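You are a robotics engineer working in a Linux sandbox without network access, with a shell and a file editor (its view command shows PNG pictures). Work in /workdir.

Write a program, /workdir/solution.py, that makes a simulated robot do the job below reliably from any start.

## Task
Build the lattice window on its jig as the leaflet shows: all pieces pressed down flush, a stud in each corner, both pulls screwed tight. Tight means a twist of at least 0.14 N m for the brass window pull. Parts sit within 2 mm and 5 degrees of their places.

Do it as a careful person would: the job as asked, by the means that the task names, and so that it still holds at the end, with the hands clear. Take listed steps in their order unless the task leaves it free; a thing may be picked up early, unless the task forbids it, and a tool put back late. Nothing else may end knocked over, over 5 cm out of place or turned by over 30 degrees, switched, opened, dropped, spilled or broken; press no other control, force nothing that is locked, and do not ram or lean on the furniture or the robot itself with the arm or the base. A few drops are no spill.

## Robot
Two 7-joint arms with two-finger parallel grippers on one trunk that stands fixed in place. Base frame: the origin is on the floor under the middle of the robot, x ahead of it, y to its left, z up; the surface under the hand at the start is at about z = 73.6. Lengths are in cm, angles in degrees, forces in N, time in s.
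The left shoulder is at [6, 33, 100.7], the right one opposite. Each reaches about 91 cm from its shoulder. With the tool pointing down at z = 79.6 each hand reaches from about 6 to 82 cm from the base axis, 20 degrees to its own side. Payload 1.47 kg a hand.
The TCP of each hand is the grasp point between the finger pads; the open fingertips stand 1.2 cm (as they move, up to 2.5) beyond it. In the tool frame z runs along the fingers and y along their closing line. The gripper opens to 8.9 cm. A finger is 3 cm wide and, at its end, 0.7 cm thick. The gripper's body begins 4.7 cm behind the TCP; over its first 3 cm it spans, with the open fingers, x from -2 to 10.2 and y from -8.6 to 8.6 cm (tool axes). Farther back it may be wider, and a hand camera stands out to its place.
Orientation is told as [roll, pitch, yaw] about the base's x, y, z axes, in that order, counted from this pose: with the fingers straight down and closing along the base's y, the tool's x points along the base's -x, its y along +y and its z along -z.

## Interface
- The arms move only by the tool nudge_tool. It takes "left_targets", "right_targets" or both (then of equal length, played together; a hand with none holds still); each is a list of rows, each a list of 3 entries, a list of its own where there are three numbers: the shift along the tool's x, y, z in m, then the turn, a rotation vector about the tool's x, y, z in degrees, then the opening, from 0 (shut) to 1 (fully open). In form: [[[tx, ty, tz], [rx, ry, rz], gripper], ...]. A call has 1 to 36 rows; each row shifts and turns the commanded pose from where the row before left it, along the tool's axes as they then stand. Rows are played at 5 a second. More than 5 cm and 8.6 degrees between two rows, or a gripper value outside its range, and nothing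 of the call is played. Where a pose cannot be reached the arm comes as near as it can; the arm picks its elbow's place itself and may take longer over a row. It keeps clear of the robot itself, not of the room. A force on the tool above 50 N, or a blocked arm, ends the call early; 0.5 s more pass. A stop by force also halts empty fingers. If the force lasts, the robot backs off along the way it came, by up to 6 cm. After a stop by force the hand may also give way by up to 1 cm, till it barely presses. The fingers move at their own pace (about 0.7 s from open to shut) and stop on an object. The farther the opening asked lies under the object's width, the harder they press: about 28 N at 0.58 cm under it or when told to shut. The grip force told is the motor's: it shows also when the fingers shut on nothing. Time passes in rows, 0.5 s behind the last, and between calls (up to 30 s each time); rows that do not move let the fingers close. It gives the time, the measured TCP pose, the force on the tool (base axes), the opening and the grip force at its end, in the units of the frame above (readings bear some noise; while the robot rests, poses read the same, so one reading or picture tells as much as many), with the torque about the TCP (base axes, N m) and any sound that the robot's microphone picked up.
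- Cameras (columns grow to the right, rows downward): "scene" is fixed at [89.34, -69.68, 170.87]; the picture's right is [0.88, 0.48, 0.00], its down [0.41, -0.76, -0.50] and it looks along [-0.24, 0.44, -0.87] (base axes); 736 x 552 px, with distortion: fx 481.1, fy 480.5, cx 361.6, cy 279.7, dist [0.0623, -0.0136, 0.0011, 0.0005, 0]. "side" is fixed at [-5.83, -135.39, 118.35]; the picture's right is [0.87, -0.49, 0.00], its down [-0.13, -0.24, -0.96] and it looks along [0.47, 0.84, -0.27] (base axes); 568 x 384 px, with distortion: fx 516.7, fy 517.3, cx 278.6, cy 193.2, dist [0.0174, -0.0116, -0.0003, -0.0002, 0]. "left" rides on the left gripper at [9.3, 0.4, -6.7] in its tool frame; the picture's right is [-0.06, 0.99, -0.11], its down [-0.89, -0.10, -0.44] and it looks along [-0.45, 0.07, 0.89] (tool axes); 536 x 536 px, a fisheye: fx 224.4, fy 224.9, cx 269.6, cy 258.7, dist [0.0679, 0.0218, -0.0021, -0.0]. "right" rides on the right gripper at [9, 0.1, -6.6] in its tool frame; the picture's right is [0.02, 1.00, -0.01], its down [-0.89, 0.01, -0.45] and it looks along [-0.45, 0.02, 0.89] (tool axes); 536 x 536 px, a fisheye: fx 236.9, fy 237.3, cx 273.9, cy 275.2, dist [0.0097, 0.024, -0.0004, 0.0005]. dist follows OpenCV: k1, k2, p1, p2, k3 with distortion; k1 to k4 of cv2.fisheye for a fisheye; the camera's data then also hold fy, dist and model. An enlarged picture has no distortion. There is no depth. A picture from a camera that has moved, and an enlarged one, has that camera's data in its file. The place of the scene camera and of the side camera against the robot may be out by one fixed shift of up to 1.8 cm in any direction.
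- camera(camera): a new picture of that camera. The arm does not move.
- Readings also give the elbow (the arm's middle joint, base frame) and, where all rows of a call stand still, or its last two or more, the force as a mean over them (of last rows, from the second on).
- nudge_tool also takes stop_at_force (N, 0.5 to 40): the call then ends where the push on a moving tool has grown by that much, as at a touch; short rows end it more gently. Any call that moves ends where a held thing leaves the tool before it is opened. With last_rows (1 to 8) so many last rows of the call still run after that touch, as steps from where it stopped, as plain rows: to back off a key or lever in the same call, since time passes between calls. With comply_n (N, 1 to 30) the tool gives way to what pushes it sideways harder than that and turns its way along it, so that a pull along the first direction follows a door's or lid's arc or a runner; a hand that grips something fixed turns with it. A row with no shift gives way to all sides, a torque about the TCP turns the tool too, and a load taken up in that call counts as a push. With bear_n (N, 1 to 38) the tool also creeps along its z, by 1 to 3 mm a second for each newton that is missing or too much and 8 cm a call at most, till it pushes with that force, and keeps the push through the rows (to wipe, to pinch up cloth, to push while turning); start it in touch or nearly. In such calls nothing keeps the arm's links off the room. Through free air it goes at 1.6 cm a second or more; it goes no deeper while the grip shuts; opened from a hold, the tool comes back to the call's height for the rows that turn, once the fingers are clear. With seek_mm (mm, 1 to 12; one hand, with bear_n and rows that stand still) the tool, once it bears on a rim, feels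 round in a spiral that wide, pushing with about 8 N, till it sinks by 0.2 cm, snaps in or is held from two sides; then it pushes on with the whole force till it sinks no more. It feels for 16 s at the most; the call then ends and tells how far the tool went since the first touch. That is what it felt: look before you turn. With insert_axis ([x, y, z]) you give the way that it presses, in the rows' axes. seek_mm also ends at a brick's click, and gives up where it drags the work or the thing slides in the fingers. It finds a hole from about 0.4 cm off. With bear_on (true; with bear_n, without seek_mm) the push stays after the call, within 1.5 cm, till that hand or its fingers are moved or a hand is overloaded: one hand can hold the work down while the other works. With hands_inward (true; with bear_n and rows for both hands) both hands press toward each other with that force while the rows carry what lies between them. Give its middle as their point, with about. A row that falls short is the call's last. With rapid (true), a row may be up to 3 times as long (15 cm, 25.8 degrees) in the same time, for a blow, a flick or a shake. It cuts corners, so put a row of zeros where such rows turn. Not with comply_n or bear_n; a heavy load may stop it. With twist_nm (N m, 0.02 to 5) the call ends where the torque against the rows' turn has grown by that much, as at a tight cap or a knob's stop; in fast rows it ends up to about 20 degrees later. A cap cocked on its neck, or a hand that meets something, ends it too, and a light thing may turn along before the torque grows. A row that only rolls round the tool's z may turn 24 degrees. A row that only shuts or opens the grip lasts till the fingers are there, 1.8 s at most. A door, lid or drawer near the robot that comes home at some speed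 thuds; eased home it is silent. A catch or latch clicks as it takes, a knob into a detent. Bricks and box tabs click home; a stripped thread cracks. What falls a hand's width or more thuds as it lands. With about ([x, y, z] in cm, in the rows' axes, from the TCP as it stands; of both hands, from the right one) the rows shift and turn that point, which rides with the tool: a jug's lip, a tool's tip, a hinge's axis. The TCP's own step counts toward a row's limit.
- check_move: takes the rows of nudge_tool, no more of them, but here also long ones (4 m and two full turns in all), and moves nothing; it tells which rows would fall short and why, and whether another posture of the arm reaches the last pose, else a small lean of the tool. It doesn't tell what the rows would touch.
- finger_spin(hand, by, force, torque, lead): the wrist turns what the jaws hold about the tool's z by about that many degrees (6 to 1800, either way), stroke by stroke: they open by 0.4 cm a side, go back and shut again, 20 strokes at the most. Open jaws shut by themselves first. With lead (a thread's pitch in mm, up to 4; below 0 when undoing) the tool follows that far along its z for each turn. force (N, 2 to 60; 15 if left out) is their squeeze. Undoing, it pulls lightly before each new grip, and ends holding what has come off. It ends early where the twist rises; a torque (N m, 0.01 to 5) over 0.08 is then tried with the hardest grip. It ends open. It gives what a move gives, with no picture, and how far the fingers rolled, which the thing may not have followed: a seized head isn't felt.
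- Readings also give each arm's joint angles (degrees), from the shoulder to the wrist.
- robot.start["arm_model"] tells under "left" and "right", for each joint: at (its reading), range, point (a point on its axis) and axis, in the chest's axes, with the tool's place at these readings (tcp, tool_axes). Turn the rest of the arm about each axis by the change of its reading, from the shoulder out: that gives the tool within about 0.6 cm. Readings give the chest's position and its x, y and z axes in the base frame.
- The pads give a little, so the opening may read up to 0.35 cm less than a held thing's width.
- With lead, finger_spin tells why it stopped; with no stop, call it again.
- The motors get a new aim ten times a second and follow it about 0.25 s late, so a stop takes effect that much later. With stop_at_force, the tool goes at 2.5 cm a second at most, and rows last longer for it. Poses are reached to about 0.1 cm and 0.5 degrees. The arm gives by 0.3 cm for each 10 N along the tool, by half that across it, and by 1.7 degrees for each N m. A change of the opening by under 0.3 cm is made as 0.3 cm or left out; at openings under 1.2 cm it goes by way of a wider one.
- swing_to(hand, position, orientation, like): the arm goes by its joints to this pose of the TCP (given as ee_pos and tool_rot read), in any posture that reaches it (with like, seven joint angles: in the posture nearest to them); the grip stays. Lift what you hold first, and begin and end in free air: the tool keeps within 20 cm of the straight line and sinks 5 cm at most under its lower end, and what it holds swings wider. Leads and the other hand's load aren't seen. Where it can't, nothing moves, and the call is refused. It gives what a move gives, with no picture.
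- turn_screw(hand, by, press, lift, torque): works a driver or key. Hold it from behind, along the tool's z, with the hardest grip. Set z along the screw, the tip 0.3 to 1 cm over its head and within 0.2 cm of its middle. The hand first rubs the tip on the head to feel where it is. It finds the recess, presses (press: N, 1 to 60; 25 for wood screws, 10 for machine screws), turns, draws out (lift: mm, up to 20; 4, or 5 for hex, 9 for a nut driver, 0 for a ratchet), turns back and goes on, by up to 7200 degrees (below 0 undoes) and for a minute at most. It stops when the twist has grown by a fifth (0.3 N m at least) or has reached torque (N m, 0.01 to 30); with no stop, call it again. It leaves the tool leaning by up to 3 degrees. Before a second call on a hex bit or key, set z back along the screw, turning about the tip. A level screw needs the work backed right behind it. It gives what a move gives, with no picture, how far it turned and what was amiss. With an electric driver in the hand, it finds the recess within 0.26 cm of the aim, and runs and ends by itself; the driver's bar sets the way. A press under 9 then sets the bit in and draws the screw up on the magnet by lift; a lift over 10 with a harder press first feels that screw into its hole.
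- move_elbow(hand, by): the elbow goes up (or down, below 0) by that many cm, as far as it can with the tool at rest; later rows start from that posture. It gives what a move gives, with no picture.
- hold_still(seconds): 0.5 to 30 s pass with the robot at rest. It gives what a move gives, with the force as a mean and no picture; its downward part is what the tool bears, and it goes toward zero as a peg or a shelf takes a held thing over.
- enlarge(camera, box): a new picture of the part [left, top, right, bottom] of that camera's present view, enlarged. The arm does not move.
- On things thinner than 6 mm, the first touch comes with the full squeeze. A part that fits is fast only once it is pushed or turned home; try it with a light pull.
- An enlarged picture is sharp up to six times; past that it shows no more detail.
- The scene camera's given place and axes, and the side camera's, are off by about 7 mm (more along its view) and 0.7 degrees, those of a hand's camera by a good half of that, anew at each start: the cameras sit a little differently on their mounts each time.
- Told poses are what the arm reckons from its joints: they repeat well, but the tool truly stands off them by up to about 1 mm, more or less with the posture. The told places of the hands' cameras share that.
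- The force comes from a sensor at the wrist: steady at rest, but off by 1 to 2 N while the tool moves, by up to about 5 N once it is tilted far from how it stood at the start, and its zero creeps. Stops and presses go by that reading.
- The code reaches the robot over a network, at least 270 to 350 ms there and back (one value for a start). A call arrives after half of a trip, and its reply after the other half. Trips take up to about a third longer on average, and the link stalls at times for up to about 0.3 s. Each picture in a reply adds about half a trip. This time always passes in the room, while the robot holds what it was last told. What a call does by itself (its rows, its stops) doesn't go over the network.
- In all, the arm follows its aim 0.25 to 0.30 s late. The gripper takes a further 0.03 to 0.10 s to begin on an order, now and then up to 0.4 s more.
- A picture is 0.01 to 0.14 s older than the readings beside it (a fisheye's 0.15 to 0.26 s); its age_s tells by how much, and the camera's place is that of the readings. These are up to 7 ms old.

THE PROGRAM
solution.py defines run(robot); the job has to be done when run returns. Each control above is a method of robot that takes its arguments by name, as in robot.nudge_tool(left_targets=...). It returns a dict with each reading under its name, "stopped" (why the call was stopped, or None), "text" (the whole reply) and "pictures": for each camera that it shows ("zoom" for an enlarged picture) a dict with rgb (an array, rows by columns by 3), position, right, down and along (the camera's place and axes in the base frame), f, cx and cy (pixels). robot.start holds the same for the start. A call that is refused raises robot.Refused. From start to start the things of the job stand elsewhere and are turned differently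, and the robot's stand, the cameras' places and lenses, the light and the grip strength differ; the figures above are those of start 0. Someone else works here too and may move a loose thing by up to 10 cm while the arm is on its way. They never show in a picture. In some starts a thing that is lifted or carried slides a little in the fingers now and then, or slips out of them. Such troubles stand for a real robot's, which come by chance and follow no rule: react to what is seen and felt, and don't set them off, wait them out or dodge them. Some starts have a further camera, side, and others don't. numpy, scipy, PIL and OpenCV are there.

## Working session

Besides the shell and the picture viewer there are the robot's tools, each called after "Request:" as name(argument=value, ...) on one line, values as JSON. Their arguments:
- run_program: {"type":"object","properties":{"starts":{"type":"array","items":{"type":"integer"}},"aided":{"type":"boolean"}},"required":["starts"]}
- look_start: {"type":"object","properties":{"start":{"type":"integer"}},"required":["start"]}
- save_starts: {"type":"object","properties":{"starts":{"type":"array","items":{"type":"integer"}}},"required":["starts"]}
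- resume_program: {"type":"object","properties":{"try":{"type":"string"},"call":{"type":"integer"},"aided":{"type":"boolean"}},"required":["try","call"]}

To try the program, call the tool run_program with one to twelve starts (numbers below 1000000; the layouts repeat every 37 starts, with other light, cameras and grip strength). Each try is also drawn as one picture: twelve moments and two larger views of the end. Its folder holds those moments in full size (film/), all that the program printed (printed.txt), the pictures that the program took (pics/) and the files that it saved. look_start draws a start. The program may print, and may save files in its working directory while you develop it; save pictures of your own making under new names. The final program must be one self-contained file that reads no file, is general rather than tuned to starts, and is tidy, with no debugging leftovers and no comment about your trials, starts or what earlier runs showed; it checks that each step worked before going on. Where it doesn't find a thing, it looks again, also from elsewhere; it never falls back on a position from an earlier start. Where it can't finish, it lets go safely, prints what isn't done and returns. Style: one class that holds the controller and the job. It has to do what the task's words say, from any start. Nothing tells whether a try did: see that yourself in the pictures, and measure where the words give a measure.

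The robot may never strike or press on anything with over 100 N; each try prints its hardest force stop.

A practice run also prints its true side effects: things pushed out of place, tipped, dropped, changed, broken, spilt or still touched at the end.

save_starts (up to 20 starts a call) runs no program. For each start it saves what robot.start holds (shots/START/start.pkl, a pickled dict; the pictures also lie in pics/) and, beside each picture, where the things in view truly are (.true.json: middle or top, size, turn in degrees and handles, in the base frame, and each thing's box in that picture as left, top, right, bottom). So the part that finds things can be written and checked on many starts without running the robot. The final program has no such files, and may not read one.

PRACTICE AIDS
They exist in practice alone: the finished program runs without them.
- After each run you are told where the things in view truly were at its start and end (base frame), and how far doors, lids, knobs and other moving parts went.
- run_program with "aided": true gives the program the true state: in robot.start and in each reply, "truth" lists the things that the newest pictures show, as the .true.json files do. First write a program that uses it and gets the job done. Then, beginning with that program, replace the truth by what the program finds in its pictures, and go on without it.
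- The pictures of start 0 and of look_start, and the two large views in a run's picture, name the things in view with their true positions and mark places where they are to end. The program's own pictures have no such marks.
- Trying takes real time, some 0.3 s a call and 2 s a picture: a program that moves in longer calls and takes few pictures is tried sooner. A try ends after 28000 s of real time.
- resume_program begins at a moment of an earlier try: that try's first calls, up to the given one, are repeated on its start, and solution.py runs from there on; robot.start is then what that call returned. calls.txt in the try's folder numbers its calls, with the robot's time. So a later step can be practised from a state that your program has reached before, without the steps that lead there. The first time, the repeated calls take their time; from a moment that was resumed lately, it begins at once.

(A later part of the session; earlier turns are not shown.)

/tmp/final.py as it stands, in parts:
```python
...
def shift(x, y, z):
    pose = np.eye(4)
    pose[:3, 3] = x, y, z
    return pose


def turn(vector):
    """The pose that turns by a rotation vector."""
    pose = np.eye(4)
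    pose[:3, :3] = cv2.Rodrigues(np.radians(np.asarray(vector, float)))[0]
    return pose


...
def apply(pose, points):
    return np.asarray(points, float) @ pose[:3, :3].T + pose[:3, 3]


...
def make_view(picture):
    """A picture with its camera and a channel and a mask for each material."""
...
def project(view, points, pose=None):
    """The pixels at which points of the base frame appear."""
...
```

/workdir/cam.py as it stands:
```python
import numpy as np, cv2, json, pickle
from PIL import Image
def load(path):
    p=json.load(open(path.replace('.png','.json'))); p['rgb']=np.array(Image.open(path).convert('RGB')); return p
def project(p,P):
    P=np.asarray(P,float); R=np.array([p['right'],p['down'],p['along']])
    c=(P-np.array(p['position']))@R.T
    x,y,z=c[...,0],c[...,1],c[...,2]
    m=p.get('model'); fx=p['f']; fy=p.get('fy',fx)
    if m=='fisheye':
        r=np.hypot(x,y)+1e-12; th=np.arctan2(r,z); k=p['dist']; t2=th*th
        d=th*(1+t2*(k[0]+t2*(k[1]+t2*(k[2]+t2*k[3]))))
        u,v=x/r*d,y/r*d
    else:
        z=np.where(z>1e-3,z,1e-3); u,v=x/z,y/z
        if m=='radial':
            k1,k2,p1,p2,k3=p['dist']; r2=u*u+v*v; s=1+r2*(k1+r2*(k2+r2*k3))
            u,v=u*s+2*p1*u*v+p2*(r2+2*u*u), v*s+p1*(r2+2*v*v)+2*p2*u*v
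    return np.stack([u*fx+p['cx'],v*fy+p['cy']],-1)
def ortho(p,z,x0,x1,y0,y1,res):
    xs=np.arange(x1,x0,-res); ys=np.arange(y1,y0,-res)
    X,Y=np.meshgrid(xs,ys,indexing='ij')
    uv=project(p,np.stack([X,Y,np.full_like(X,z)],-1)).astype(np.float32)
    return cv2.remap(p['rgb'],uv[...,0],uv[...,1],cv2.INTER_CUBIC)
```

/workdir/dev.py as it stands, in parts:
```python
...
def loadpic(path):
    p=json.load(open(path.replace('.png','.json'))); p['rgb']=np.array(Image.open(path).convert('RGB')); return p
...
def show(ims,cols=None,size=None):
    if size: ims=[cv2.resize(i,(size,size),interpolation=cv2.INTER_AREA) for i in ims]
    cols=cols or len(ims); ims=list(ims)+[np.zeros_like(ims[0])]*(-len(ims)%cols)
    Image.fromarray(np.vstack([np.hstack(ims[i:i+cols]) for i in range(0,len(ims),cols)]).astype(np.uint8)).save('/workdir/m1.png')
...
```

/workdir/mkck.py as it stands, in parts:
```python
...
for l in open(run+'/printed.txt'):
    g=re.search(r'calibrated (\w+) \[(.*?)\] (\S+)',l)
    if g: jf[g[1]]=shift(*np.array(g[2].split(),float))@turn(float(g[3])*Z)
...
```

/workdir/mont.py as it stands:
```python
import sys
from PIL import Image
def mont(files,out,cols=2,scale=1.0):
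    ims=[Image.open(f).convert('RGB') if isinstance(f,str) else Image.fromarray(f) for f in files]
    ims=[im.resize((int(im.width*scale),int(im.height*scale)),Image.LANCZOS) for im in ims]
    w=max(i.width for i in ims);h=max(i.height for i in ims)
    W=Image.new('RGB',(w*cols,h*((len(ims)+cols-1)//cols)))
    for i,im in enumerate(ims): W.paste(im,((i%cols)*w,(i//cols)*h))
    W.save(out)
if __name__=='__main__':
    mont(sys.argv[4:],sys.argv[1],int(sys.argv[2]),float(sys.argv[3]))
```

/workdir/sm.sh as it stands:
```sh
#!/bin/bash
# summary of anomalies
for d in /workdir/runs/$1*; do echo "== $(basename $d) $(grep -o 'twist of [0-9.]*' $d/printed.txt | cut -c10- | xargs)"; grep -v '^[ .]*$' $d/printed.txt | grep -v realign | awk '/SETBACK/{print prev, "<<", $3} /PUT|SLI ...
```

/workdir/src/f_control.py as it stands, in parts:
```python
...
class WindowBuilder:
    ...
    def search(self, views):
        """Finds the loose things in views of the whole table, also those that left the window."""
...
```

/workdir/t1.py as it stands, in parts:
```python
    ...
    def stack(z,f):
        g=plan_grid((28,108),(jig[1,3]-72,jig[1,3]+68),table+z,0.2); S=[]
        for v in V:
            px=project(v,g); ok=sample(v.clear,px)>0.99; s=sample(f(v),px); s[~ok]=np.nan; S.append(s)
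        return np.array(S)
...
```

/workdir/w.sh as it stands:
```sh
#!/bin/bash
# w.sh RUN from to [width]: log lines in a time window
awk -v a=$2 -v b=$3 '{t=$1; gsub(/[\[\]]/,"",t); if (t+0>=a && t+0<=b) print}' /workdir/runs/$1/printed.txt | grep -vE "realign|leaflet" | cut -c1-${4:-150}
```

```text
                                                                                                                                                                                                                                                                                                                                                                                                                                                                                                                                                                                                                                                                                                                                                                                                                                                                                                                                                                                                                                                                                                                                                                                                                                                                                                                                                                                                                                                                                                                                                                                                                                                                                                                                                                                                                                                                                                                                                                                                                                                                                                                                                                             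                                                                                                                                                                                                                                                                                                                                                                     .

start 96: the program ran to its end; ended at 1708 s after 809 calls; force stops 0; side effects: none; picture: runs/055_start96/film.png
truly, at the start (base frame, cm): long frame piece middle [58.6, -38.5, 75.8], turned -179.0 degrees; long frame piece middle [59.3, 27.3, 75.8], turned 8.0 degrees; long lattice bar middle [57.6, 31.7, 75.8], turned 3.0 degrees; long lattice bar middle [71.8, -42.5, 75.8], turned -1.0 degrees; long lattice bar middle [58.9, 22.1, 75.8], turned -178.0 degrees; short frame piece middle [68.3, 53.0, 75.8], turned 173.0 degrees; short frame piece middle [63.9, -50.5, 75.8], turned -171.0 degrees; short lattice bar middle [62.1, -29.2, 75.8], turned 9.0 degrees; short lattice bar middle [58.4, -34.5, 75.8], turned 1.0 degrees; short lattice bar middle [60.1, -20.4, 75.8], turned 9.0 degrees; short lattice bar middle [59.0, 40.7, 75.8], turned 24.0 degrees; short lattice bar middle [53.2, -24.8, 75.8], turned -179.0 degrees; iron corner stud middle [39.2, -2.5, 76.4], turned -173.0 degrees; iron corner stud middle [47.9, -14.5, 76.4], turned 50.0 degrees; iron corner stud middle [40.3, 18.5, 76.4], turned -156.0 degrees; iron corner stud middle [63.0, -16.4, 76.4], turned -79.0 degrees
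truly, at the end (base frame, cm): long frame piece middle [51.4, 0.7, 77.0], turned -89.0 degrees; long frame piece middle [71.0, 0.9, 77.0], turned -89.0 degrees; long lattice bar middle [56.6, 0.7, 77.0], turned -89.0 degrees; long lattice bar middle [65.8, 0.8, 77.0], turned 91.0 degrees; long lattice bar middle [61.2, 0.8, 77.0], turned 91.0 degrees; short frame piece middle [61.1, 14.6, 77.0], turned -180.0 degrees; short frame piece middle [61.4, -13.0, 77.0], turned -179.0 degrees; short lattice bar middle [61.2, -3.6, 77.0], turned 1.0 degrees; short lattice bar middle [61.3, -8.0, 77.0], turned 1.0 degrees; short lattice bar middle [61.1, 5.2, 77.0], turned 1.0 degrees; short lattice bar middle [61.1, 9.6, 77.0], turned 1.0 degrees; short lattice bar middle [61.2, 0.8, 77.0], turned -179.0 degrees; iron corner stud middle [71.2, -12.9, 77.8], turned -169.0 degrees; iron corner stud middle [51.5, -13.1, 77.8], turned 64.0 degrees; iron corner stud middle [51.2, 14.5, 77.8], turned -168.0 degrees; iron corner stud middle [70.9, 14.7, 77.8], turned -20.0 degrees
ealign [ 0.2  -0.18 -0.12]
The window is built.
                                                                                                                                                                                                                                                                                                                                                                                                                                                                                                                                                                                                                                                                                                                                                                                                                                                                                                                                                                                                                                                                                                                                                                                                                                                                                                                 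                                                                                                                                                                                                                                                                                                                                                                                                                                                                                                                                                                                                                                                                                                                                                                                                                                                                                                                                                                                                                                                                                                                                                                                                                                 .

start 97: the program ran to its end; ended at 1683 s after 758 calls; force stops 0; side effects: none; picture: runs/055_start97/film.png
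truly, at the start (base frame, cm): long frame piece middle [56.6, -32.5, 74.1], turned -178.0 degrees; long frame piece middle [59.7, -55.2, 74.1], turned 168.0 degrees; long lattice bar middle [59.2, 14.0, 74.1], turned -6.0 degrees; long lattice bar middle [63.4, 32.4, 74.1], turned 0.0 degrees; long lattice bar middle [67.2, 40.9, 74.1], turned -1.0 degrees; short frame piece middle [64.4, 19.7, 74.1], turned -4.0 degrees; short frame piece middle [60.9, -47.9, 74.1], turned 178.0 degrees; short lattice bar middle [69.8, -22.7, 74.1], turned -3.0 degrees; short lattice bar middle [62.8, -39.1, 74.1], turned 2.0 degrees; short lattice bar middle [59.3, -28.0, 74.1], turned -3.0 degrees; short lattice bar middle [53.1, -43.2, 74.1], turned -175.0 degrees; short lattice bar middle [57.6, 25.9, 74.1], turned -8.0 degrees; iron corner stud middle [50.6, -2.9, 74.7], turned 67.0 degrees; iron corner stud middle [50.8, -16.9, 74.7], turned -66.0 degrees; iron corner stud middle [52.8, -36.5, 74.7], turned 43.0 degrees; iron corner stud middle [42.4, 1.8, 74.7], turned -149.0 degrees
truly, at the end (base frame, cm): long frame piece middle [54.6, -4.9, 75.3], turned -91.0 degrees; long frame piece middle [74.2, -5.3, 75.3], turned -91.0 degrees; long lattice bar middle [69.0, -5.2, 75.3], turned 89.0 degrees; long lattice bar middle [59.8, -5.0, 75.3], turned -91.0 degrees; long lattice bar middle [64.4, -5.1, 75.3], turned -91.0 degrees; short frame piece middle [64.8, 8.7, 75.3], turned -1.0 degrees; short frame piece middle [64.1, -18.9, 75.3], turned 179.0 degrees; short lattice bar middle [64.5, -0.7, 75.3], turned -1.0 degrees; short lattice bar middle [64.3, -9.5, 75.3], turned -1.0 degrees; short lattice bar middle [64.4, -5.1, 75.3], turned -1.0 degrees; short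 lattice bar middle [64.2, -13.9, 75.3], turned 179.0 degrees; short lattice bar middle [64.6, 3.7, 75.3], turned -1.0 degrees; iron corner stud middle [74.0, -19.1, 76.1], turned 23.0 degrees; iron corner stud middle [74.6, 8.5, 76.1], turned -82.0 degrees; iron corner stud middle [54.4, -18.7, 76.1], turned 80.0 degrees; iron corner stud middle [54.9, 8.9, 76.1], turned -172.0 degrees
 0.01 [0.1, 0.2, 0.3] None
The window is built.
                                                                                                                                                                                                                                                                                                                                                                                                                                                                                                                                                                                                                                                                                                                                                                                                                                                                                                                                                                                                                                                                                                                                                                                                                                                                                                                                                                                                                                                                                                                                                                                                                                                                                                                                                                                                                                                                                                                                                                                                                                          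                                                                                                                                                                                                                                                                                                                                                                                                                                                                                                        .

start 98: the program ran to its end; ended at 1630 s after 729 calls; force stops 0; side effects: none; picture: runs/055_start98/film.png
truly, at the start (base frame, cm): long frame piece middle [70.7, 6.0, 75.2], turned 175.0 degrees; long frame piece middle [74.4, 37.5, 75.2], turned 138.0 degrees; long lattice bar middle [74.8, 17.5, 75.2], turned -6.0 degrees; long lattice bar middle [71.3, 10.9, 75.2], turned -8.0 degrees; long lattice bar middle [74.0, 27.9, 75.2], turned -24.0 degrees; short frame piece middle [60.4, -61.7, 75.2], turned -5.0 degrees; short frame piece middle [48.1, -44.8, 75.2], turned 99.0 degrees; short lattice bar middle [69.4, -39.5, 75.2], turned 3.0 degrees; short lattice bar middle [65.7, -44.0, 75.2], turned 4.0 degrees; short lattice bar middle [64.2, -51.0, 75.2], turned -14.0 degrees; short lattice bar middle [65.2, -56.8, 75.2], turned 1.0 degrees; short lattice bar middle [66.4, -34.2, 75.2], turned 179.0 degrees; iron corner stud middle [51.6, 8.4, 75.8], turned -128.0 degrees; iron corner stud middle [51.7, 4.1, 75.8], turned -18.0 degrees; iron corner stud middle [72.6, -30.7, 75.8], turned 117.0 degrees; iron corner stud middle [47.6, -12.9, 75.8], turned -134.0 degrees
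truly, at the end (base frame, cm): long frame piece middle [78.6, -13.8, 76.4], turned -92.0 degrees; long frame piece middle [59.0, -13.1, 76.4], turned 88.0 degrees; long lattice bar middle [68.8, -13.5, 76.4], turned -92.0 degrees; long lattice bar middle [73.4, -13.6, 76.4], turned 88.0 degrees; long lattice bar middle [64.2, -13.3, 76.4], turned -92.0 degrees; short frame piece middle [68.3, -27.3, 76.4], turned -2.0 degrees; short frame piece middle [69.3, 0.4, 76.4], turned 178.0 degrees; short lattice bar middle [68.8, -13.5, 76.4], turned -2.0 degrees; short lattice bar middle [69.1, -4.7, 76.4], turned -2.0 degrees; short lattice bar middle [68.6, -17.9, 76.4], turned -2.0 degrees; short lattice bar middle [68.5, -22.3, 76.4], turned -2.0 degrees; short lattice bar middle [68.9, -9.1, 76.4], turned 178.0 degrees; iron corner stud middle [59.4, 0.7, 77.2], turned -134.0 degrees; iron corner stud middle [58.5, -26.9, 77.2], turned -41.0 degrees; iron corner stud middle [79.1, 0.0, 77.2], turned 61.0 degrees; iron corner stud middle [78.1, -27.6, 77.2], turned -172.0 degrees
ealign [ 0.1  -0.21 -0.33]
The window is built.
                                                                                                                                                                                                                                                                                                                                                                                                                                                                                                                                                                                                                                                                                                                                                                                                                                                                                                                                                                                                                                                                                                                                                                                                                                                                                                    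                                                                                                                                                                                                                                                                                                                                                                                                                                                                                                                                                                                                                                                                                                                                                                                                                                                                                                                                                                                                                                                                                                                                                                                                                                              .

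start 99: the program ran to its end; ended at 1699 s after 797 calls; force stops 0; side effects: none; picture: runs/055_start99/film.png
truly, at the start (base frame, cm): long frame piece middle [61.5, 23.1, 75.1], turned -9.0 degrees; long frame piece middle [63.0, 30.7, 75.1], turned -5.0 degrees; long lattice bar middle [68.6, 36.2, 75.1], turned -1.0 degrees; long lattice bar middle [64.9, -32.1, 75.1], turned -179.0 degrees; long lattice bar middle [70.5, 53.3, 75.1], turned 173.0 degrees; short frame piece middle [61.4, -17.8, 75.1], turned -5.0 degrees; short frame piece middle [66.6, -23.7, 75.1], turned 174.0 degrees; short lattice bar middle [56.8, -27.4, 75.1], turned -3.0 degrees; short lattice bar middle [59.7, 42.8, 75.1], turned -177.0 degrees; short lattice bar middle [61.2, -36.2, 75.1], turned -3.0 degrees; short lattice bar middle [64.1, -40.6, 75.1], turned 7.0 degrees; short lattice bar middle [54.5, -50.2, 75.1], turned -12.0 degrees; iron corner stud middle [46.1, 35.0, 75.6], turned 107.0 degrees; iron corner stud middle [51.4, -8.2, 75.6], turned 81.0 degrees; iron corner stud middle [44.0, 8.9, 75.6], turned -4.0 degrees; iron corner stud middle [50.9, -22.7, 75.6], turned 148.0 degrees
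truly, at the end (base frame, cm): long frame piece middle [55.9, 3.8, 76.3], turned -91.0 degrees; long frame piece middle [75.5, 3.2, 76.3], turned -91.0 degrees; long lattice bar middle [65.8, 3.5, 76.3], turned -91.0 degrees; long lattice bar middle [61.2, 3.6, 76.3], turned -91.0 degrees; long lattice bar middle [70.3, 3.4, 76.3], turned 89.0 degrees; short frame piece middle [66.1, 17.3, 76.3], turned -2.0 degrees; short frame piece middle [65.4, -10.3, 76.3], turned 178.0 degrees; short lattice bar middle [65.8, 7.9, 76.3], turned -1.0 degrees; short lattice bar middle [65.9, 12.3, 76.3], turned 178.0 degrees; short lattice bar middle [65.7, 3.5, 76.3], turned -2.0 degrees; short lattice bar middle [65.6, -0.9, 76.3], turned -2.0 degrees; short lattice bar middle [65.5, -5.3, 76.3], turned -1.0 degrees; iron corner stud middle [56.3, 17.5, 77.0], turned 79.0 degrees; iron corner stud middle [75.2, -10.5, 77.0], turned 98.0 degrees; iron corner stud middle [75.9, 17.0, 77.0], turned -28.0 degrees; iron corner stud middle [55.6, -10.0, 77.0], turned -171.0 degrees
  realign [ 0.4 -0.4 -0.3]
The window is built.
                                                                                                                                                                                                                                                                                                                                                                                                                                                                                                                                                                                                                                                                                                                                                                                                                                                                                                                                                                                                                                                                                                                                                                                                                                                                                                                 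                                                                                                                                                                                                                                                                                                                                                                                                                                                                                                                                                                                                                                                                                                                                                                                                                                                                                                                                                                                                                                                                                                                                                                                                                                 .

start 100: the program ran to its end; ended at 1680 s after 730 calls; force stops 0; side effects: none; picture: runs/055_start100/film.png
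truly, at the start (base frame, cm): long frame piece middle [65.9, 20.5, 74.1], turned 2.0 degrees; long frame piece middle [71.0, 31.0, 74.1], turned -1.0 degrees; long lattice bar middle [67.2, 27.1, 74.1], turned -3.0 degrees; long lattice bar middle [68.0, -36.2, 74.1], turned 175.0 degrees; long lattice bar middle [71.0, 44.1, 74.1], turned -1.0 degrees; short frame piece middle [71.1, -29.6, 74.1], turned -170.0 degrees; short frame piece middle [62.9, 36.6, 74.1], turned -171.0 degrees; short lattice bar middle [68.4, -19.1, 74.1], turned -171.0 degrees; short lattice bar middle [63.1, -55.2, 74.1], turned -7.0 degrees; short lattice bar middle [60.0, -26.7, 74.1], turned -161.0 degrees; short lattice bar middle [81.4, -42.0, 74.1], turned -177.0 degrees; short lattice bar middle [69.1, -48.6, 74.1], turned -10.0 degrees; iron corner stud middle [48.3, 23.0, 74.7], turned -33.0 degrees; iron corner stud middle [48.4, -6.4, 74.7], turned -38.0 degrees; iron corner stud middle [53.0, -18.0, 74.7], turned -28.0 degrees; iron corner stud middle [55.6, -11.1, 74.0], turned -100.0 degrees
truly, at the end (base frame, cm): long frame piece middle [59.9, 1.0, 75.3], turned -89.0 degrees; long frame piece middle [79.6, 1.4, 75.3], turned -89.0 degrees; long lattice bar middle [69.8, 1.1, 75.3], turned -89.0 degrees; long lattice bar middle [65.2, 1.0, 75.3], turned -89.0 degrees; long lattice bar middle [74.4, 1.2, 75.3], turned -89.0 degrees; short frame piece middle [70.1, -12.6, 75.3], turned -179.0 degrees; short frame piece middle [69.5, 14.9, 75.3], turned -179.0 degrees; short lattice bar middle [69.6, 5.5, 75.3], turned -179.0 degrees; short lattice bar middle [69.9, -7.7, 75.3], turned 1.0 degrees; short lattice bar middle [69.7, 1.1, 75.3], turned -179.0 degrees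; short lattice bar middle [69.5, 9.9, 75.3], turned -179.0 degrees; short lattice bar middle [69.8, -3.3, 75.3], turned 1.0 degrees; iron corner stud middle [59.6, 14.7, 76.1], turned -26.0 degrees; iron corner stud middle [79.3, 15.1, 76.1], turned -52.0 degrees; iron corner stud middle [60.3, -12.8, 76.1], turned -26.0 degrees; iron corner stud middle [79.9, -12.5, 76.1], turned -99.0 degrees
0.05 [-1.0, 0.3, 0.7] None
The window is built.
                                                                                                                                                                                                                                                                                                                                                                                                                                                                                                                                                                                                                                                                                                                                                                                                                                                                                                                                                                                                                                                                                                                                                                                                                                                                                                                                                                                                                                                                                                                                                                                                                                                                                                                                                                                                                                                                                                                                                                                                                                 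                                                                                                                                                                                                                                                                                                                                                                                                                                                                                                                 .
```

```bash
cd /workdir && cp solution.py sol_055_dev.py; grep -n "STOP\|swing\|UNWIND\|SETBACK" runs/055_start89/printed.txt | cut -c1-200; echo; grep -c "swing refused" runs/05[035]_start*/printed.txt | grep -v ":0"; echo; for r in 050 053 055; do echo $r $(cat runs/${r}_start*/printed.txt | grep -c UNWIND); done; ./sm.sh 055 | cut -c1-130
```

```text
22:[210] SETBACK 1
73:[611] SETBACK 1
80:[687]   STOP stopped in row 7 (left hand): the force on the tool passed its limit at 53 N (the readings [59.78 53.01  9.38] [-2.65  5.4  -0.67]
203:[1638]   STOP stopped in row 15 (left hand): the arm was blocked (forearm on something outside); the com [39.41 40.48 26.77] [-2.41 13.52  2.36]
214:[1877] swing refused

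runs/055_start89/printed.txt:1

050 11
053 5
055 3
== 055_start100 0.29 0.34
== 055_start89 0.29 0.38
[210] inspect pull [43.79 -1.53  3.85] [0.02 0.07 1.  ] 0.67 views 38  << 1
[294] survey missing [('pull', 1)] views 41
[381] survey missing [('pull', 1)] views 63
[397]   ENDS 1.5816406
[587]   lowered left 0.61 [0.01 0.03] [-0.4, -0.5, 0.6] None
[595]   lowered left 0.62 [0.01 0.05] [-0.3, -0.4, 0.2] None
[602]   lowered left 0.7 [0.06 0.11] [0.3, -0.2, 0.3] None
[610]   press right [ 4.6 11.5  1.8] pitch 0.0 proud 0.61 [-0.2, -0.4, 0.8] None
[610]   press right [ 4.6 11.5  1.8] pitch 0.0 proud 0.61 [-0.2, -0.4, 0.8] None << 1
[709] DOUBTFUL pull [43.81 -1.53 77.63] 0.66
[1877] swing refused
== 055_start90 0.23 0.31
== 055_start91 0.45 0.32
[547]   STOP stopped in row 6 (right hand): the held thing left the tool; the commanded po << 1
[851]   STOP stopped in row 12 (right hand): the held thing left the tool; the commanded p << 1
[1016]   handed left None [1.8, [0.7, 0.2, 0.3], 1.2, [0.5, 0.8, 0.1]]
== 055_start92 0.24 0.22
[342]   STOP stopped in row 6 (left hand): the held thing left the tool; the commanded pos << 1
[415]   STOP stopped in row 6 (left hand): the held thing left the tool; the commanded pos << 2
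[1275]   STOP stopped in row 8 (right hand): the held thing left the tool; the commanded p << 1
== 055_start93 0.24 0.51
[208] DOUBTFUL stud [66.9  27.13 76.91] 0.69
[816]   ENDS 18.071875
[816]   ENDS 18.071875 << 1
== 055_start94 0.40 0.38
[801]   STOP stopped in row 1 (right hand): the held thing left the tool; the commanded po << 1
== 055_start95 0.24 0.34
[371]   lowered left 0.74 [0.12 0.06] [-0.7, 0.3, -0.1] None
[378]   lowered left 0.73 [0.07 0.08] [-0.5, 0.4, -0.1] None
[386]   lowered left 0.61 [0.03 0.07] [-0.9, 0.7, 0.5] None
[393]   press right [-4.6 11.5  1.8] pitch 0.0 proud 0.61 [-0.7, 0.0, 0.4] None
[393]   press right [-4.6 11.5  1.8] pitch 0.0 proud 0.61 [-0.7, 0.0, 0.4] None << 1
[505]   ENDS 30.115625
[505]   ENDS 30.115625 << 1
== 055_start96 0.28 0.36
[453]   press right [  4.6 -11.5   1.8] pitch 0.0 proud 0.53 [-0.1, -0.1, -0.2] None
[453]   press right [  4.6 -11.5   1.8] pitch 0.0 proud 0.53 [-0.1, -0.1, -0.2] None << 1
[675]   ENDS 5.3093753
[675]   ENDS 5.3093753 << 1
== 055_start97 0.25 0.24
[248]   ENDS 7.8265624
[248]   ENDS 7.8265624 << 1
[913]   SLID [ 0.63 -0.   -0.11] [0.   1.51 0.05] 0.67
== 055_start98 0.46 0.40
== 055_start99 0.45 0.29
[436]   ENDS 30.028126
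[436]   ENDS 30.028126 << 1
```

```bash
cd /workdir && ./w.sh 055_start89 560 720 200; echo ...; ./w.sh 055_start89 1600 1890 200; python3 - <<'EOF'
import pickle, numpy as np
np.set_printoptions(precision=1, suppress=True)
V=pickle.load(open('/workdir/runs/055_start89/views.pkl','rb'))
for i,v in enumerate(V):
    if 600<v['clock']<712: print(i, round(v['clock']), v['tool'][:3,3], v['pose'][:3,3], v['jig'][:3,3])
EOF
```

```text
[573]   closed  1.2 [-0.01 -0.03  0.07]
[579]   in hand [0.04 0.   0.  ] [-0.   -0.    0.13] 1.0
[579]   jig seen [ 0.03 -0.02  0.02] [-0.04 -0.01 -0.03] 0.8
[587]   lowered left 0.61 [0.01 0.03] [-0.4, -0.5, 0.6] None
[589]   in hand [0.04 0.   0.  ] [-0.   -0.    0.09] 1.0
[589]   jig seen [ 0.05 -0.02  0.04] [-0.04  0.01  0.  ] 0.81
[595]   lowered left 0.62 [0.01 0.05] [-0.3, -0.4, 0.2] None
[596]   in hand [0.04 0.   0.  ] [-0.   -0.    0.12] 1.0
[596]   jig seen [0.04 0.01 0.03] [-0.06  0.   -0.01] 0.81
[602]   lowered left 0.7 [0.06 0.11] [0.3, -0.2, 0.3] None
[610]   press right [ 4.6 11.5  1.8] pitch 0.0 proud 0.61 [-0.2, -0.4, 0.8] None
[611] SETBACK 1
[645]   wood long lattice bar [ 65.36 -15.34  73.9 ] 85.93 [0.5]
[645]   wood long lattice bar [ 65.34 -15.2   75.5 ] 86.07 [0.98 0.92 0.53 0.66 0.71 0.71 0.31 0.98]
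[662] inspect piece long lattice bar [ 65.33 -15.22  76.4 ] [0.27 0.06 0.28 0.1  0.98 0.62 0.46 0.33 0.72 0.3  0.42 0.32] -> 0 [0.02 0.01 1.  ] view 115
[672] inspect pull [ 40.52 -32.51   1.4 ] [ 0.  0. -1.] 0.85 views 118 
[687]   STOP stopped in row 7 (left hand): the force on the tool passed its limit at 53 N (the readings [59.78 53.01  9.38] [-2.65  5.4  -0.67]
[687] inspect pull [73.34 51.04  1.11] [-0.99  0.17  0.  ] 0.54 views 121 
[700] inspect pull [ 40.32 -31.59   2.23] [0. 0. 1.] 0.52 views 124 
[709] inspect pull [43.81 -1.53  3.82] [0.01 0.06 1.  ] 0.66 views 127 
[709] DOUBTFUL pull [43.81 -1.53 77.63] 0.66
[709] survey missing [] views 105
[709] plan long lattice bar 0.26 [4.6 0.  0. ] 0
[709] take long lattice bar right [-2.2   0.    0.45] 1 2.8
...
[1601]   closed  2.48 [-0.06 -0.02 -0.01]
[1617]   lowered [-0.06  0.01 -0.01] of 0.73 [-1.0, -0.4, 0.1]
[1629] inspect pull [53.23  6.33  1.31] [-1.    0.    0.03] 0.95 views 188 
[1633] move pull 4.06 from [53.23  6.33 75.14] [-1.    0.    0.03] to [ 59.82 -28.97  76.09] [0. 0. 1.] 0.02 4.2
[1633] take pull right [0.25 0.   2.18] 33 4.2
[1638]   STOP stopped in row 15 (left hand): the arm was blocked (forearm on something outside); the com [39.41 40.48 26.77] [-2.41 13.52  2.36]
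[1658]   closed  2.48 [0.07 0.01 0.02]
[1668]   hole [-0.02 -0.04 -0.02] 1.0 view 194
[1673]   beside -0.06 True [0.3 0.3 0.6]
[1674]   in hand [0.1  0.01 0.02] [-0.08  0.19 -0.  ] 0.73 
[1679]   DIP [ 0.02  0.03 -0.08] [-0.1 -0.1 -0.7] False
[1682] screw right 0.0 180
[1843]   stroke 1080.0 0.2
[1860]   stroke 1090.55 0.38
[1869]   press right [  0.  -13.8   4.1] pitch 0.0 proud 0.02 [0.0, -0.6, 0.9] None
[1877] swing refused
105 615 [ 60.  -27.2  93.1] [ 65.2 -26.9 102.9] [ 60.6 -15.1  75. ]
106 618 [ 39.  -27.3  93. ] [ 44.2 -27.  102.8] [ 60.6 -15.1  75. ]
107 621 [ 39.1 -51.3  93.1] [ 44.4 -50.9 102.9] [ 60.6 -15.1  75. ]
108 624 [ 60.1 -45.2  93.1] [ 65.3 -44.9 102.9] [ 60.6 -15.1  75. ]
109 627 [ 56.  -65.2  93.2] [ 61.3 -64.9 103. ] [ 60.6 -15.1  75. ]
110 634 [ 60.1 -10.1  93.1] [ 64.7 -10.6 103.1] [ 60.7 -15.2  75.1]
111 637 [39.1 -7.2 93. ] [ 43.7  -7.7 103. ] [ 60.7 -15.2  75.1]
112 640 [39.  16.8 93.1] [ 43.6  16.3 103. ] [ 60.7 -15.2  75.1]
113 642 [60.   8.9 93.1] [ 64.6   8.4 103. ] [ 60.7 -15.2  75.1]
114 645 [58.  28.8 93.1] [ 62.6  28.3 103.1] [ 60.7 -15.2  75.1]
115 657 [ 75.  -16.2  84. ] [ 80.2 -16.   93.8] [ 60.6 -15.1  75. ]
116 660 [ 60.  -15.2  84.1] [ 65.3 -14.9  93.8] [ 60.6 -15.1  75. ]
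117 662 [ 45.1 -14.3  84.1] [ 50.4 -14.   93.9] [ 60.6 -15.1  75. ]
118 668 [ 27.8 -43.1  85.9] [ 36.7 -42.7  92.5] [ 60.6 -15.1  75. ]
119 670 [ 37.3 -35.   84.1] [ 44.6 -34.7  92.4] [ 60.6 -15.1  75. ]
120 672 [ 29.7 -27.1  85.8] [ 38.6 -26.8  92.5] [ 60.6 -15.1  75. ]
121 681 [57.2 42.4 82.6] [61.8 41.9 92.6] [ 60.7 -15.2  75.1]
122 684 [69.3 50.4 82.6] [73.9 50.  92.6] [ 60.7 -15.2  75.1]
123 687 [60.  53.  83.3] [64.5 51.1 93.1] [ 60.7 -15.2  75.1]
124 695 [ 30.2 -36.1  85.7] [ 39.1 -35.7  92.3] [ 60.6 -15.1  75. ]
125 697 [ 37.8 -28.1  84. ] [ 45.1 -27.8  92.4] [ 60.6 -15.1  75. ]
126 700 [ 27.2 -20.1  85.8] [ 36.  -19.8  92.4] [ 60.6 -15.1  75. ]
127 703 [30.4 -9.6 82.6] [35.7 -9.3 92.4] [ 60.6 -15.1  75. ]
128 706 [42.4 -1.7 82.6] [47.6 -1.4 92.4] [ 60.6 -15.1  75. ]
129 709 [30.4  6.4 82.6] [35.6  6.6 92.4] [ 60.6 -15.1  75. ]
```

View /workdir/runs/055_start89/film.png

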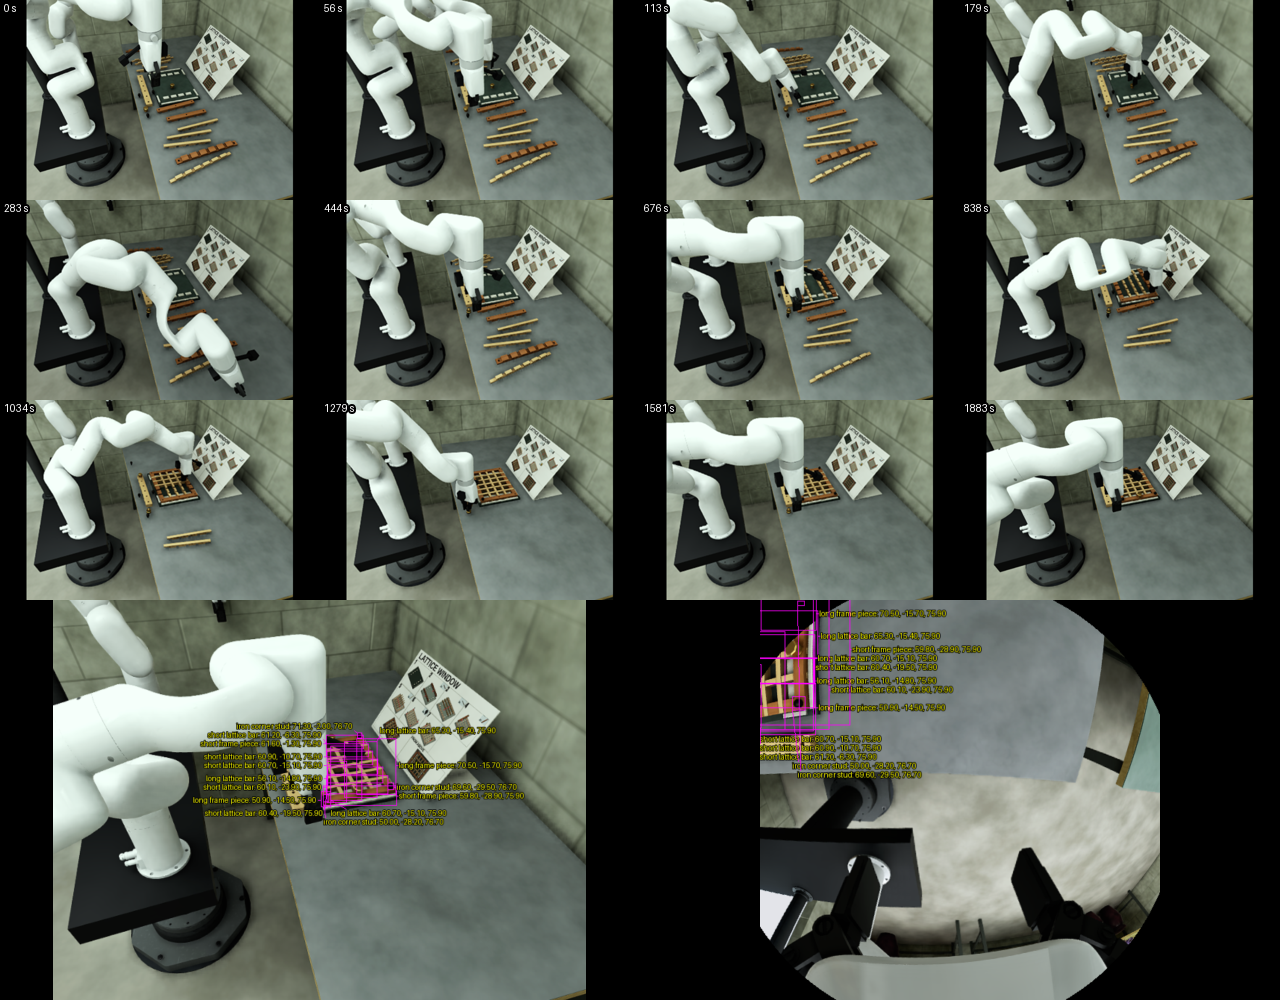

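```bash
cd /workdir && cat jigpos.py | head -30; ls shots | xargs; sed -n 1,60p dev.py
```

```text
from cam import *
from mont import mont
ims=[]
for i in range(20):
    p=load(f'/workdir/shots/{i}/pics/000_scene.png')
    t=json.load(open(f'/workdir/shots/{i}/pics/000_scene.true.json'))
    z=t['things'][0]['foot_top_z'][0]
    o=ortho(p,z+1.2,25,100,-80,80,0.25)
    f=o.astype(float); g=cv2.GaussianBlur(f,(0,0),1)
    ref=np.median(g[60:200,100:540].reshape(-1,3),0); n=g/ref
    m=((n[...,1]>n[...,0]*1.12)&(n.mean(2)<0.7)&(n.mean(2)>0.15)).astype(np.uint8)
    m=cv2.morphologyEx(m,cv2.MORPH_OPEN,np.ones((3,3)));m=cv2.morphologyEx(m,cv2.MORPH_CLOSE,np.ones((9,9)))
    k,l,s,c=cv2.connectedComponentsWithStats(m); j=1+np.argmax(s[1:,4])
    (cx,cy),(w,h),a=cv2.minAreaRect(np.argwhere(l==j)[:,::-1].astype(np.float32))
    print(i,round(100-cy*.25,1),round(80-cx*.25,1),round(w*.25,1),round(h*.25,1),round((a+45)%90-45,1))
    for sy in (33,-33): cv2.circle(o,(int((80-sy)*4),int((100-6)*4)),int(71*4),(255,0,0),1)
    cv2.putText(o,str(i),(5,20),0,0.7,(255,255,0),2)
    ims.append(o)
mont([ims[i] for i in (7,8,9,10,16,19)],'m1.png',2,1)
0 1 10 11 111 112 113 114 115 116 117 118 119 12 120 121 122 123 124 125 126 127 128 129 13 130 14 15 16 17 18 19 2 3 4 5 6 7 8 80 81 82 83 84 85 86 87 88 89 9 90 91 92 93 94 95 96 97 98 99
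import glob, json, os
from PIL import Image
open('/tmp/all_src.py','w').write(''.join(open(f).read() for f in sorted(glob.glob('/workdir/src/*.py')))); exec(compile(open('/tmp/all_src.py').read(),'/tmp/all_src.py','exec'))
from mont import mont
np.set_printoptions(precision=2,suppress=True,linewidth=160)
def loadpic(path):
    p=json.load(open(path.replace('.png','.json'))); p['rgb']=np.array(Image.open(path).convert('RGB')); return p
def draw(view,items,scale=1,img=None):
    im=np.ascontiguousarray(view.rgb.astype(np.uint8)) if img is None else img
    im=cv2.resize(im,None,fx=scale,fy=scale,interpolation=cv2.INTER_CUBIC)
    for solids,pose in items:
        for s in solids:
            px=(project(view,rim(view,apply(pose,s),0.5)[0])+0.5)*scale-0.5
            cv2.polylines(im,[np.round(px*8).astype(np.int32)],True,(0,255,255),1,cv2.LINE_AA,3)
    return im
import pickle
def runviews(run,idx=None):
    V=pickle.load(open(run+'/views.pkl','rb'))
    fa=[f for f in sorted(glob.glob(run+'/pics/*.png'),key=lambda f:int(os.path.basename(f).split('_')[0])) if not os.path.basename(f).startswith('000')]
    fs=[]
    for d in V[::-1]:
        while True:
            f=fa.pop(); j=json.load(open(f.replace('.png','.json')))
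            if abs(j['cx']-d['cx'])<1e-6 and abs(j['f']-d['f'])<1e-6: break
        fs.insert(0,f)
    out=[]
    for i in (range(len(V)) if idx is None else idx):
        d=V[i]; v=make_view(loadpic(fs[i])); assert abs(v.lens['cx']-d['cx'])<1e-6
        v.pose=d['pose']; v.tool=d['tool']; v.clear=np.unpackbits(d['clear'])[:v.clear.size].reshape(v.clear.shape)>0; v.meta=d; v.file=fs[i]; v.index=i; out.append(v)
    return out
def log(*a): print(*[round(x,2) if isinstance(x,float) else x for x in a])
def truth(start):
    seen={}
    for f in glob.glob(f'/workdir/shots/{start}/pics/*.true.json'):
        for th in json.load(open(f))['things']: seen[(th['name'],tuple(th['centre']))]=th
    return list(seen.values())
SH={s.name:s for s in [RACK]+[s for s,_ in STEPS]}
def things(v): return [Record(shape=SH[n],pose=p,place=(inverse(v.meta['jig'])@p if q else None)) for n,p,q in v.meta['things']]
def at(run,*clocks):
    run=sorted(glob.glob('/workdir/runs/'+run.rstrip('/')+'*'))[0]
    V=pickle.load(open(run+'/views.pkl','rb')); c=np.array([d['clock'] for d in V])
    return runviews(run,[int(np.abs(c-t).argmin()) for t in clocks])
def idx(run,*ii): return runviews(sorted(glob.glob('/workdir/runs/'+run.rstrip('/')+'*'))[0],ii)
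def show(ims,cols=None,size=None):
    if size: ims=[cv2.resize(i,(size,size),interpolation=cv2.INTER_AREA) for i in ims]
    cols=cols or len(ims); ims=list(ims)+[np.zeros_like(ims[0])]*(-len(ims)%cols)
    Image.fromarray(np.vstack([np.hstack(ims[i:i+cols]) for i in range(0,len(ims),cols)]).astype(np.uint8)).save('/workdir/m1.png')
def crop(v,point,cm,items=(),size=260,img=None):
    c=project(v,point); h=cm*v.lens['f']/norm(point-v.pose[:3,3]); k=size/2/h
    M=np.array([[k,0,size/2-k*c[0]],[0,k,size/2-k*c[1]]])
    im=cv2.warpAffine(np.clip(v.rgb if img is None else img,0,255).astype(np.uint8),M,(size,size),flags=cv2.INTER_CUBIC)
    for solids,pose in items:
        for s in solids:
            px=project(v,rim(v,apply(pose,s),0.5)[0])*k+M[:,2]
            cv2.polylines(im,[np.round(px*8).astype(np.int32)],True,(0,255,255),1,cv2.LINE_AA,3)
    return im
def offline(start,ck=None,view=None):
    """a builder with no robot, from a checkpoint or from a logged view"""
    st=pickle.load(open(f'/workdir/shots/{start}/start.pkl','rb'))
    R=Record(start=st,camera=lambda camera:st)
```

```bash
cd /workdir && cat > t20.py <<'EOF'
from dev import *
import re
ims=[]
for n in range(80,100):
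    run=(glob.glob(f'runs/05[35]_start{n}'))[0]
    g=re.search(r'calibrated (\w+) \[(.*?)\] (\S+)',open(run+'/printed.txt').read())
    jig=shift(*np.array(g[2].split(),float))@turn(float(g[3])*Z)
    v=make_view(loadpic(f'shots/{n}/pics/000_scene.png'))
    xs=np.arange(50,-45,-0.4); ys=np.arange(95,10,-0.4)
    G=np.stack(list(np.meshgrid(xs,ys,indexing='ij'))+[np.full((len(xs),len(ys)),-1.2)],-1)
    px=project(v,apply(jig,G)).astype(np.float32)
    im=cv2.remap(np.array(Image.open(f'shots/{n}/pics/000_scene.png').convert('RGB')),px[...,0],px[...,1],cv2.INTER_LINEAR)
    im=np.clip(im*1.5,0,255).astype(np.uint8)
    for y in (60,70,80): im[::4,int((95-y)/0.4)]=(255,0,0)
    for x in (-30,40): im[int((50-x)/0.4),::4]=(255,0,0)
    cv2.putText(im,f'{n} {jig[0,3]:.0f} {jig[1,3]:.0f} {float(g[3]):.0f}',(3,14),0,0.5,(255,255,0),1)
    ims.append(im)
show(ims,5)
EOF
python3 t20.py
```

```text
(no output)
```

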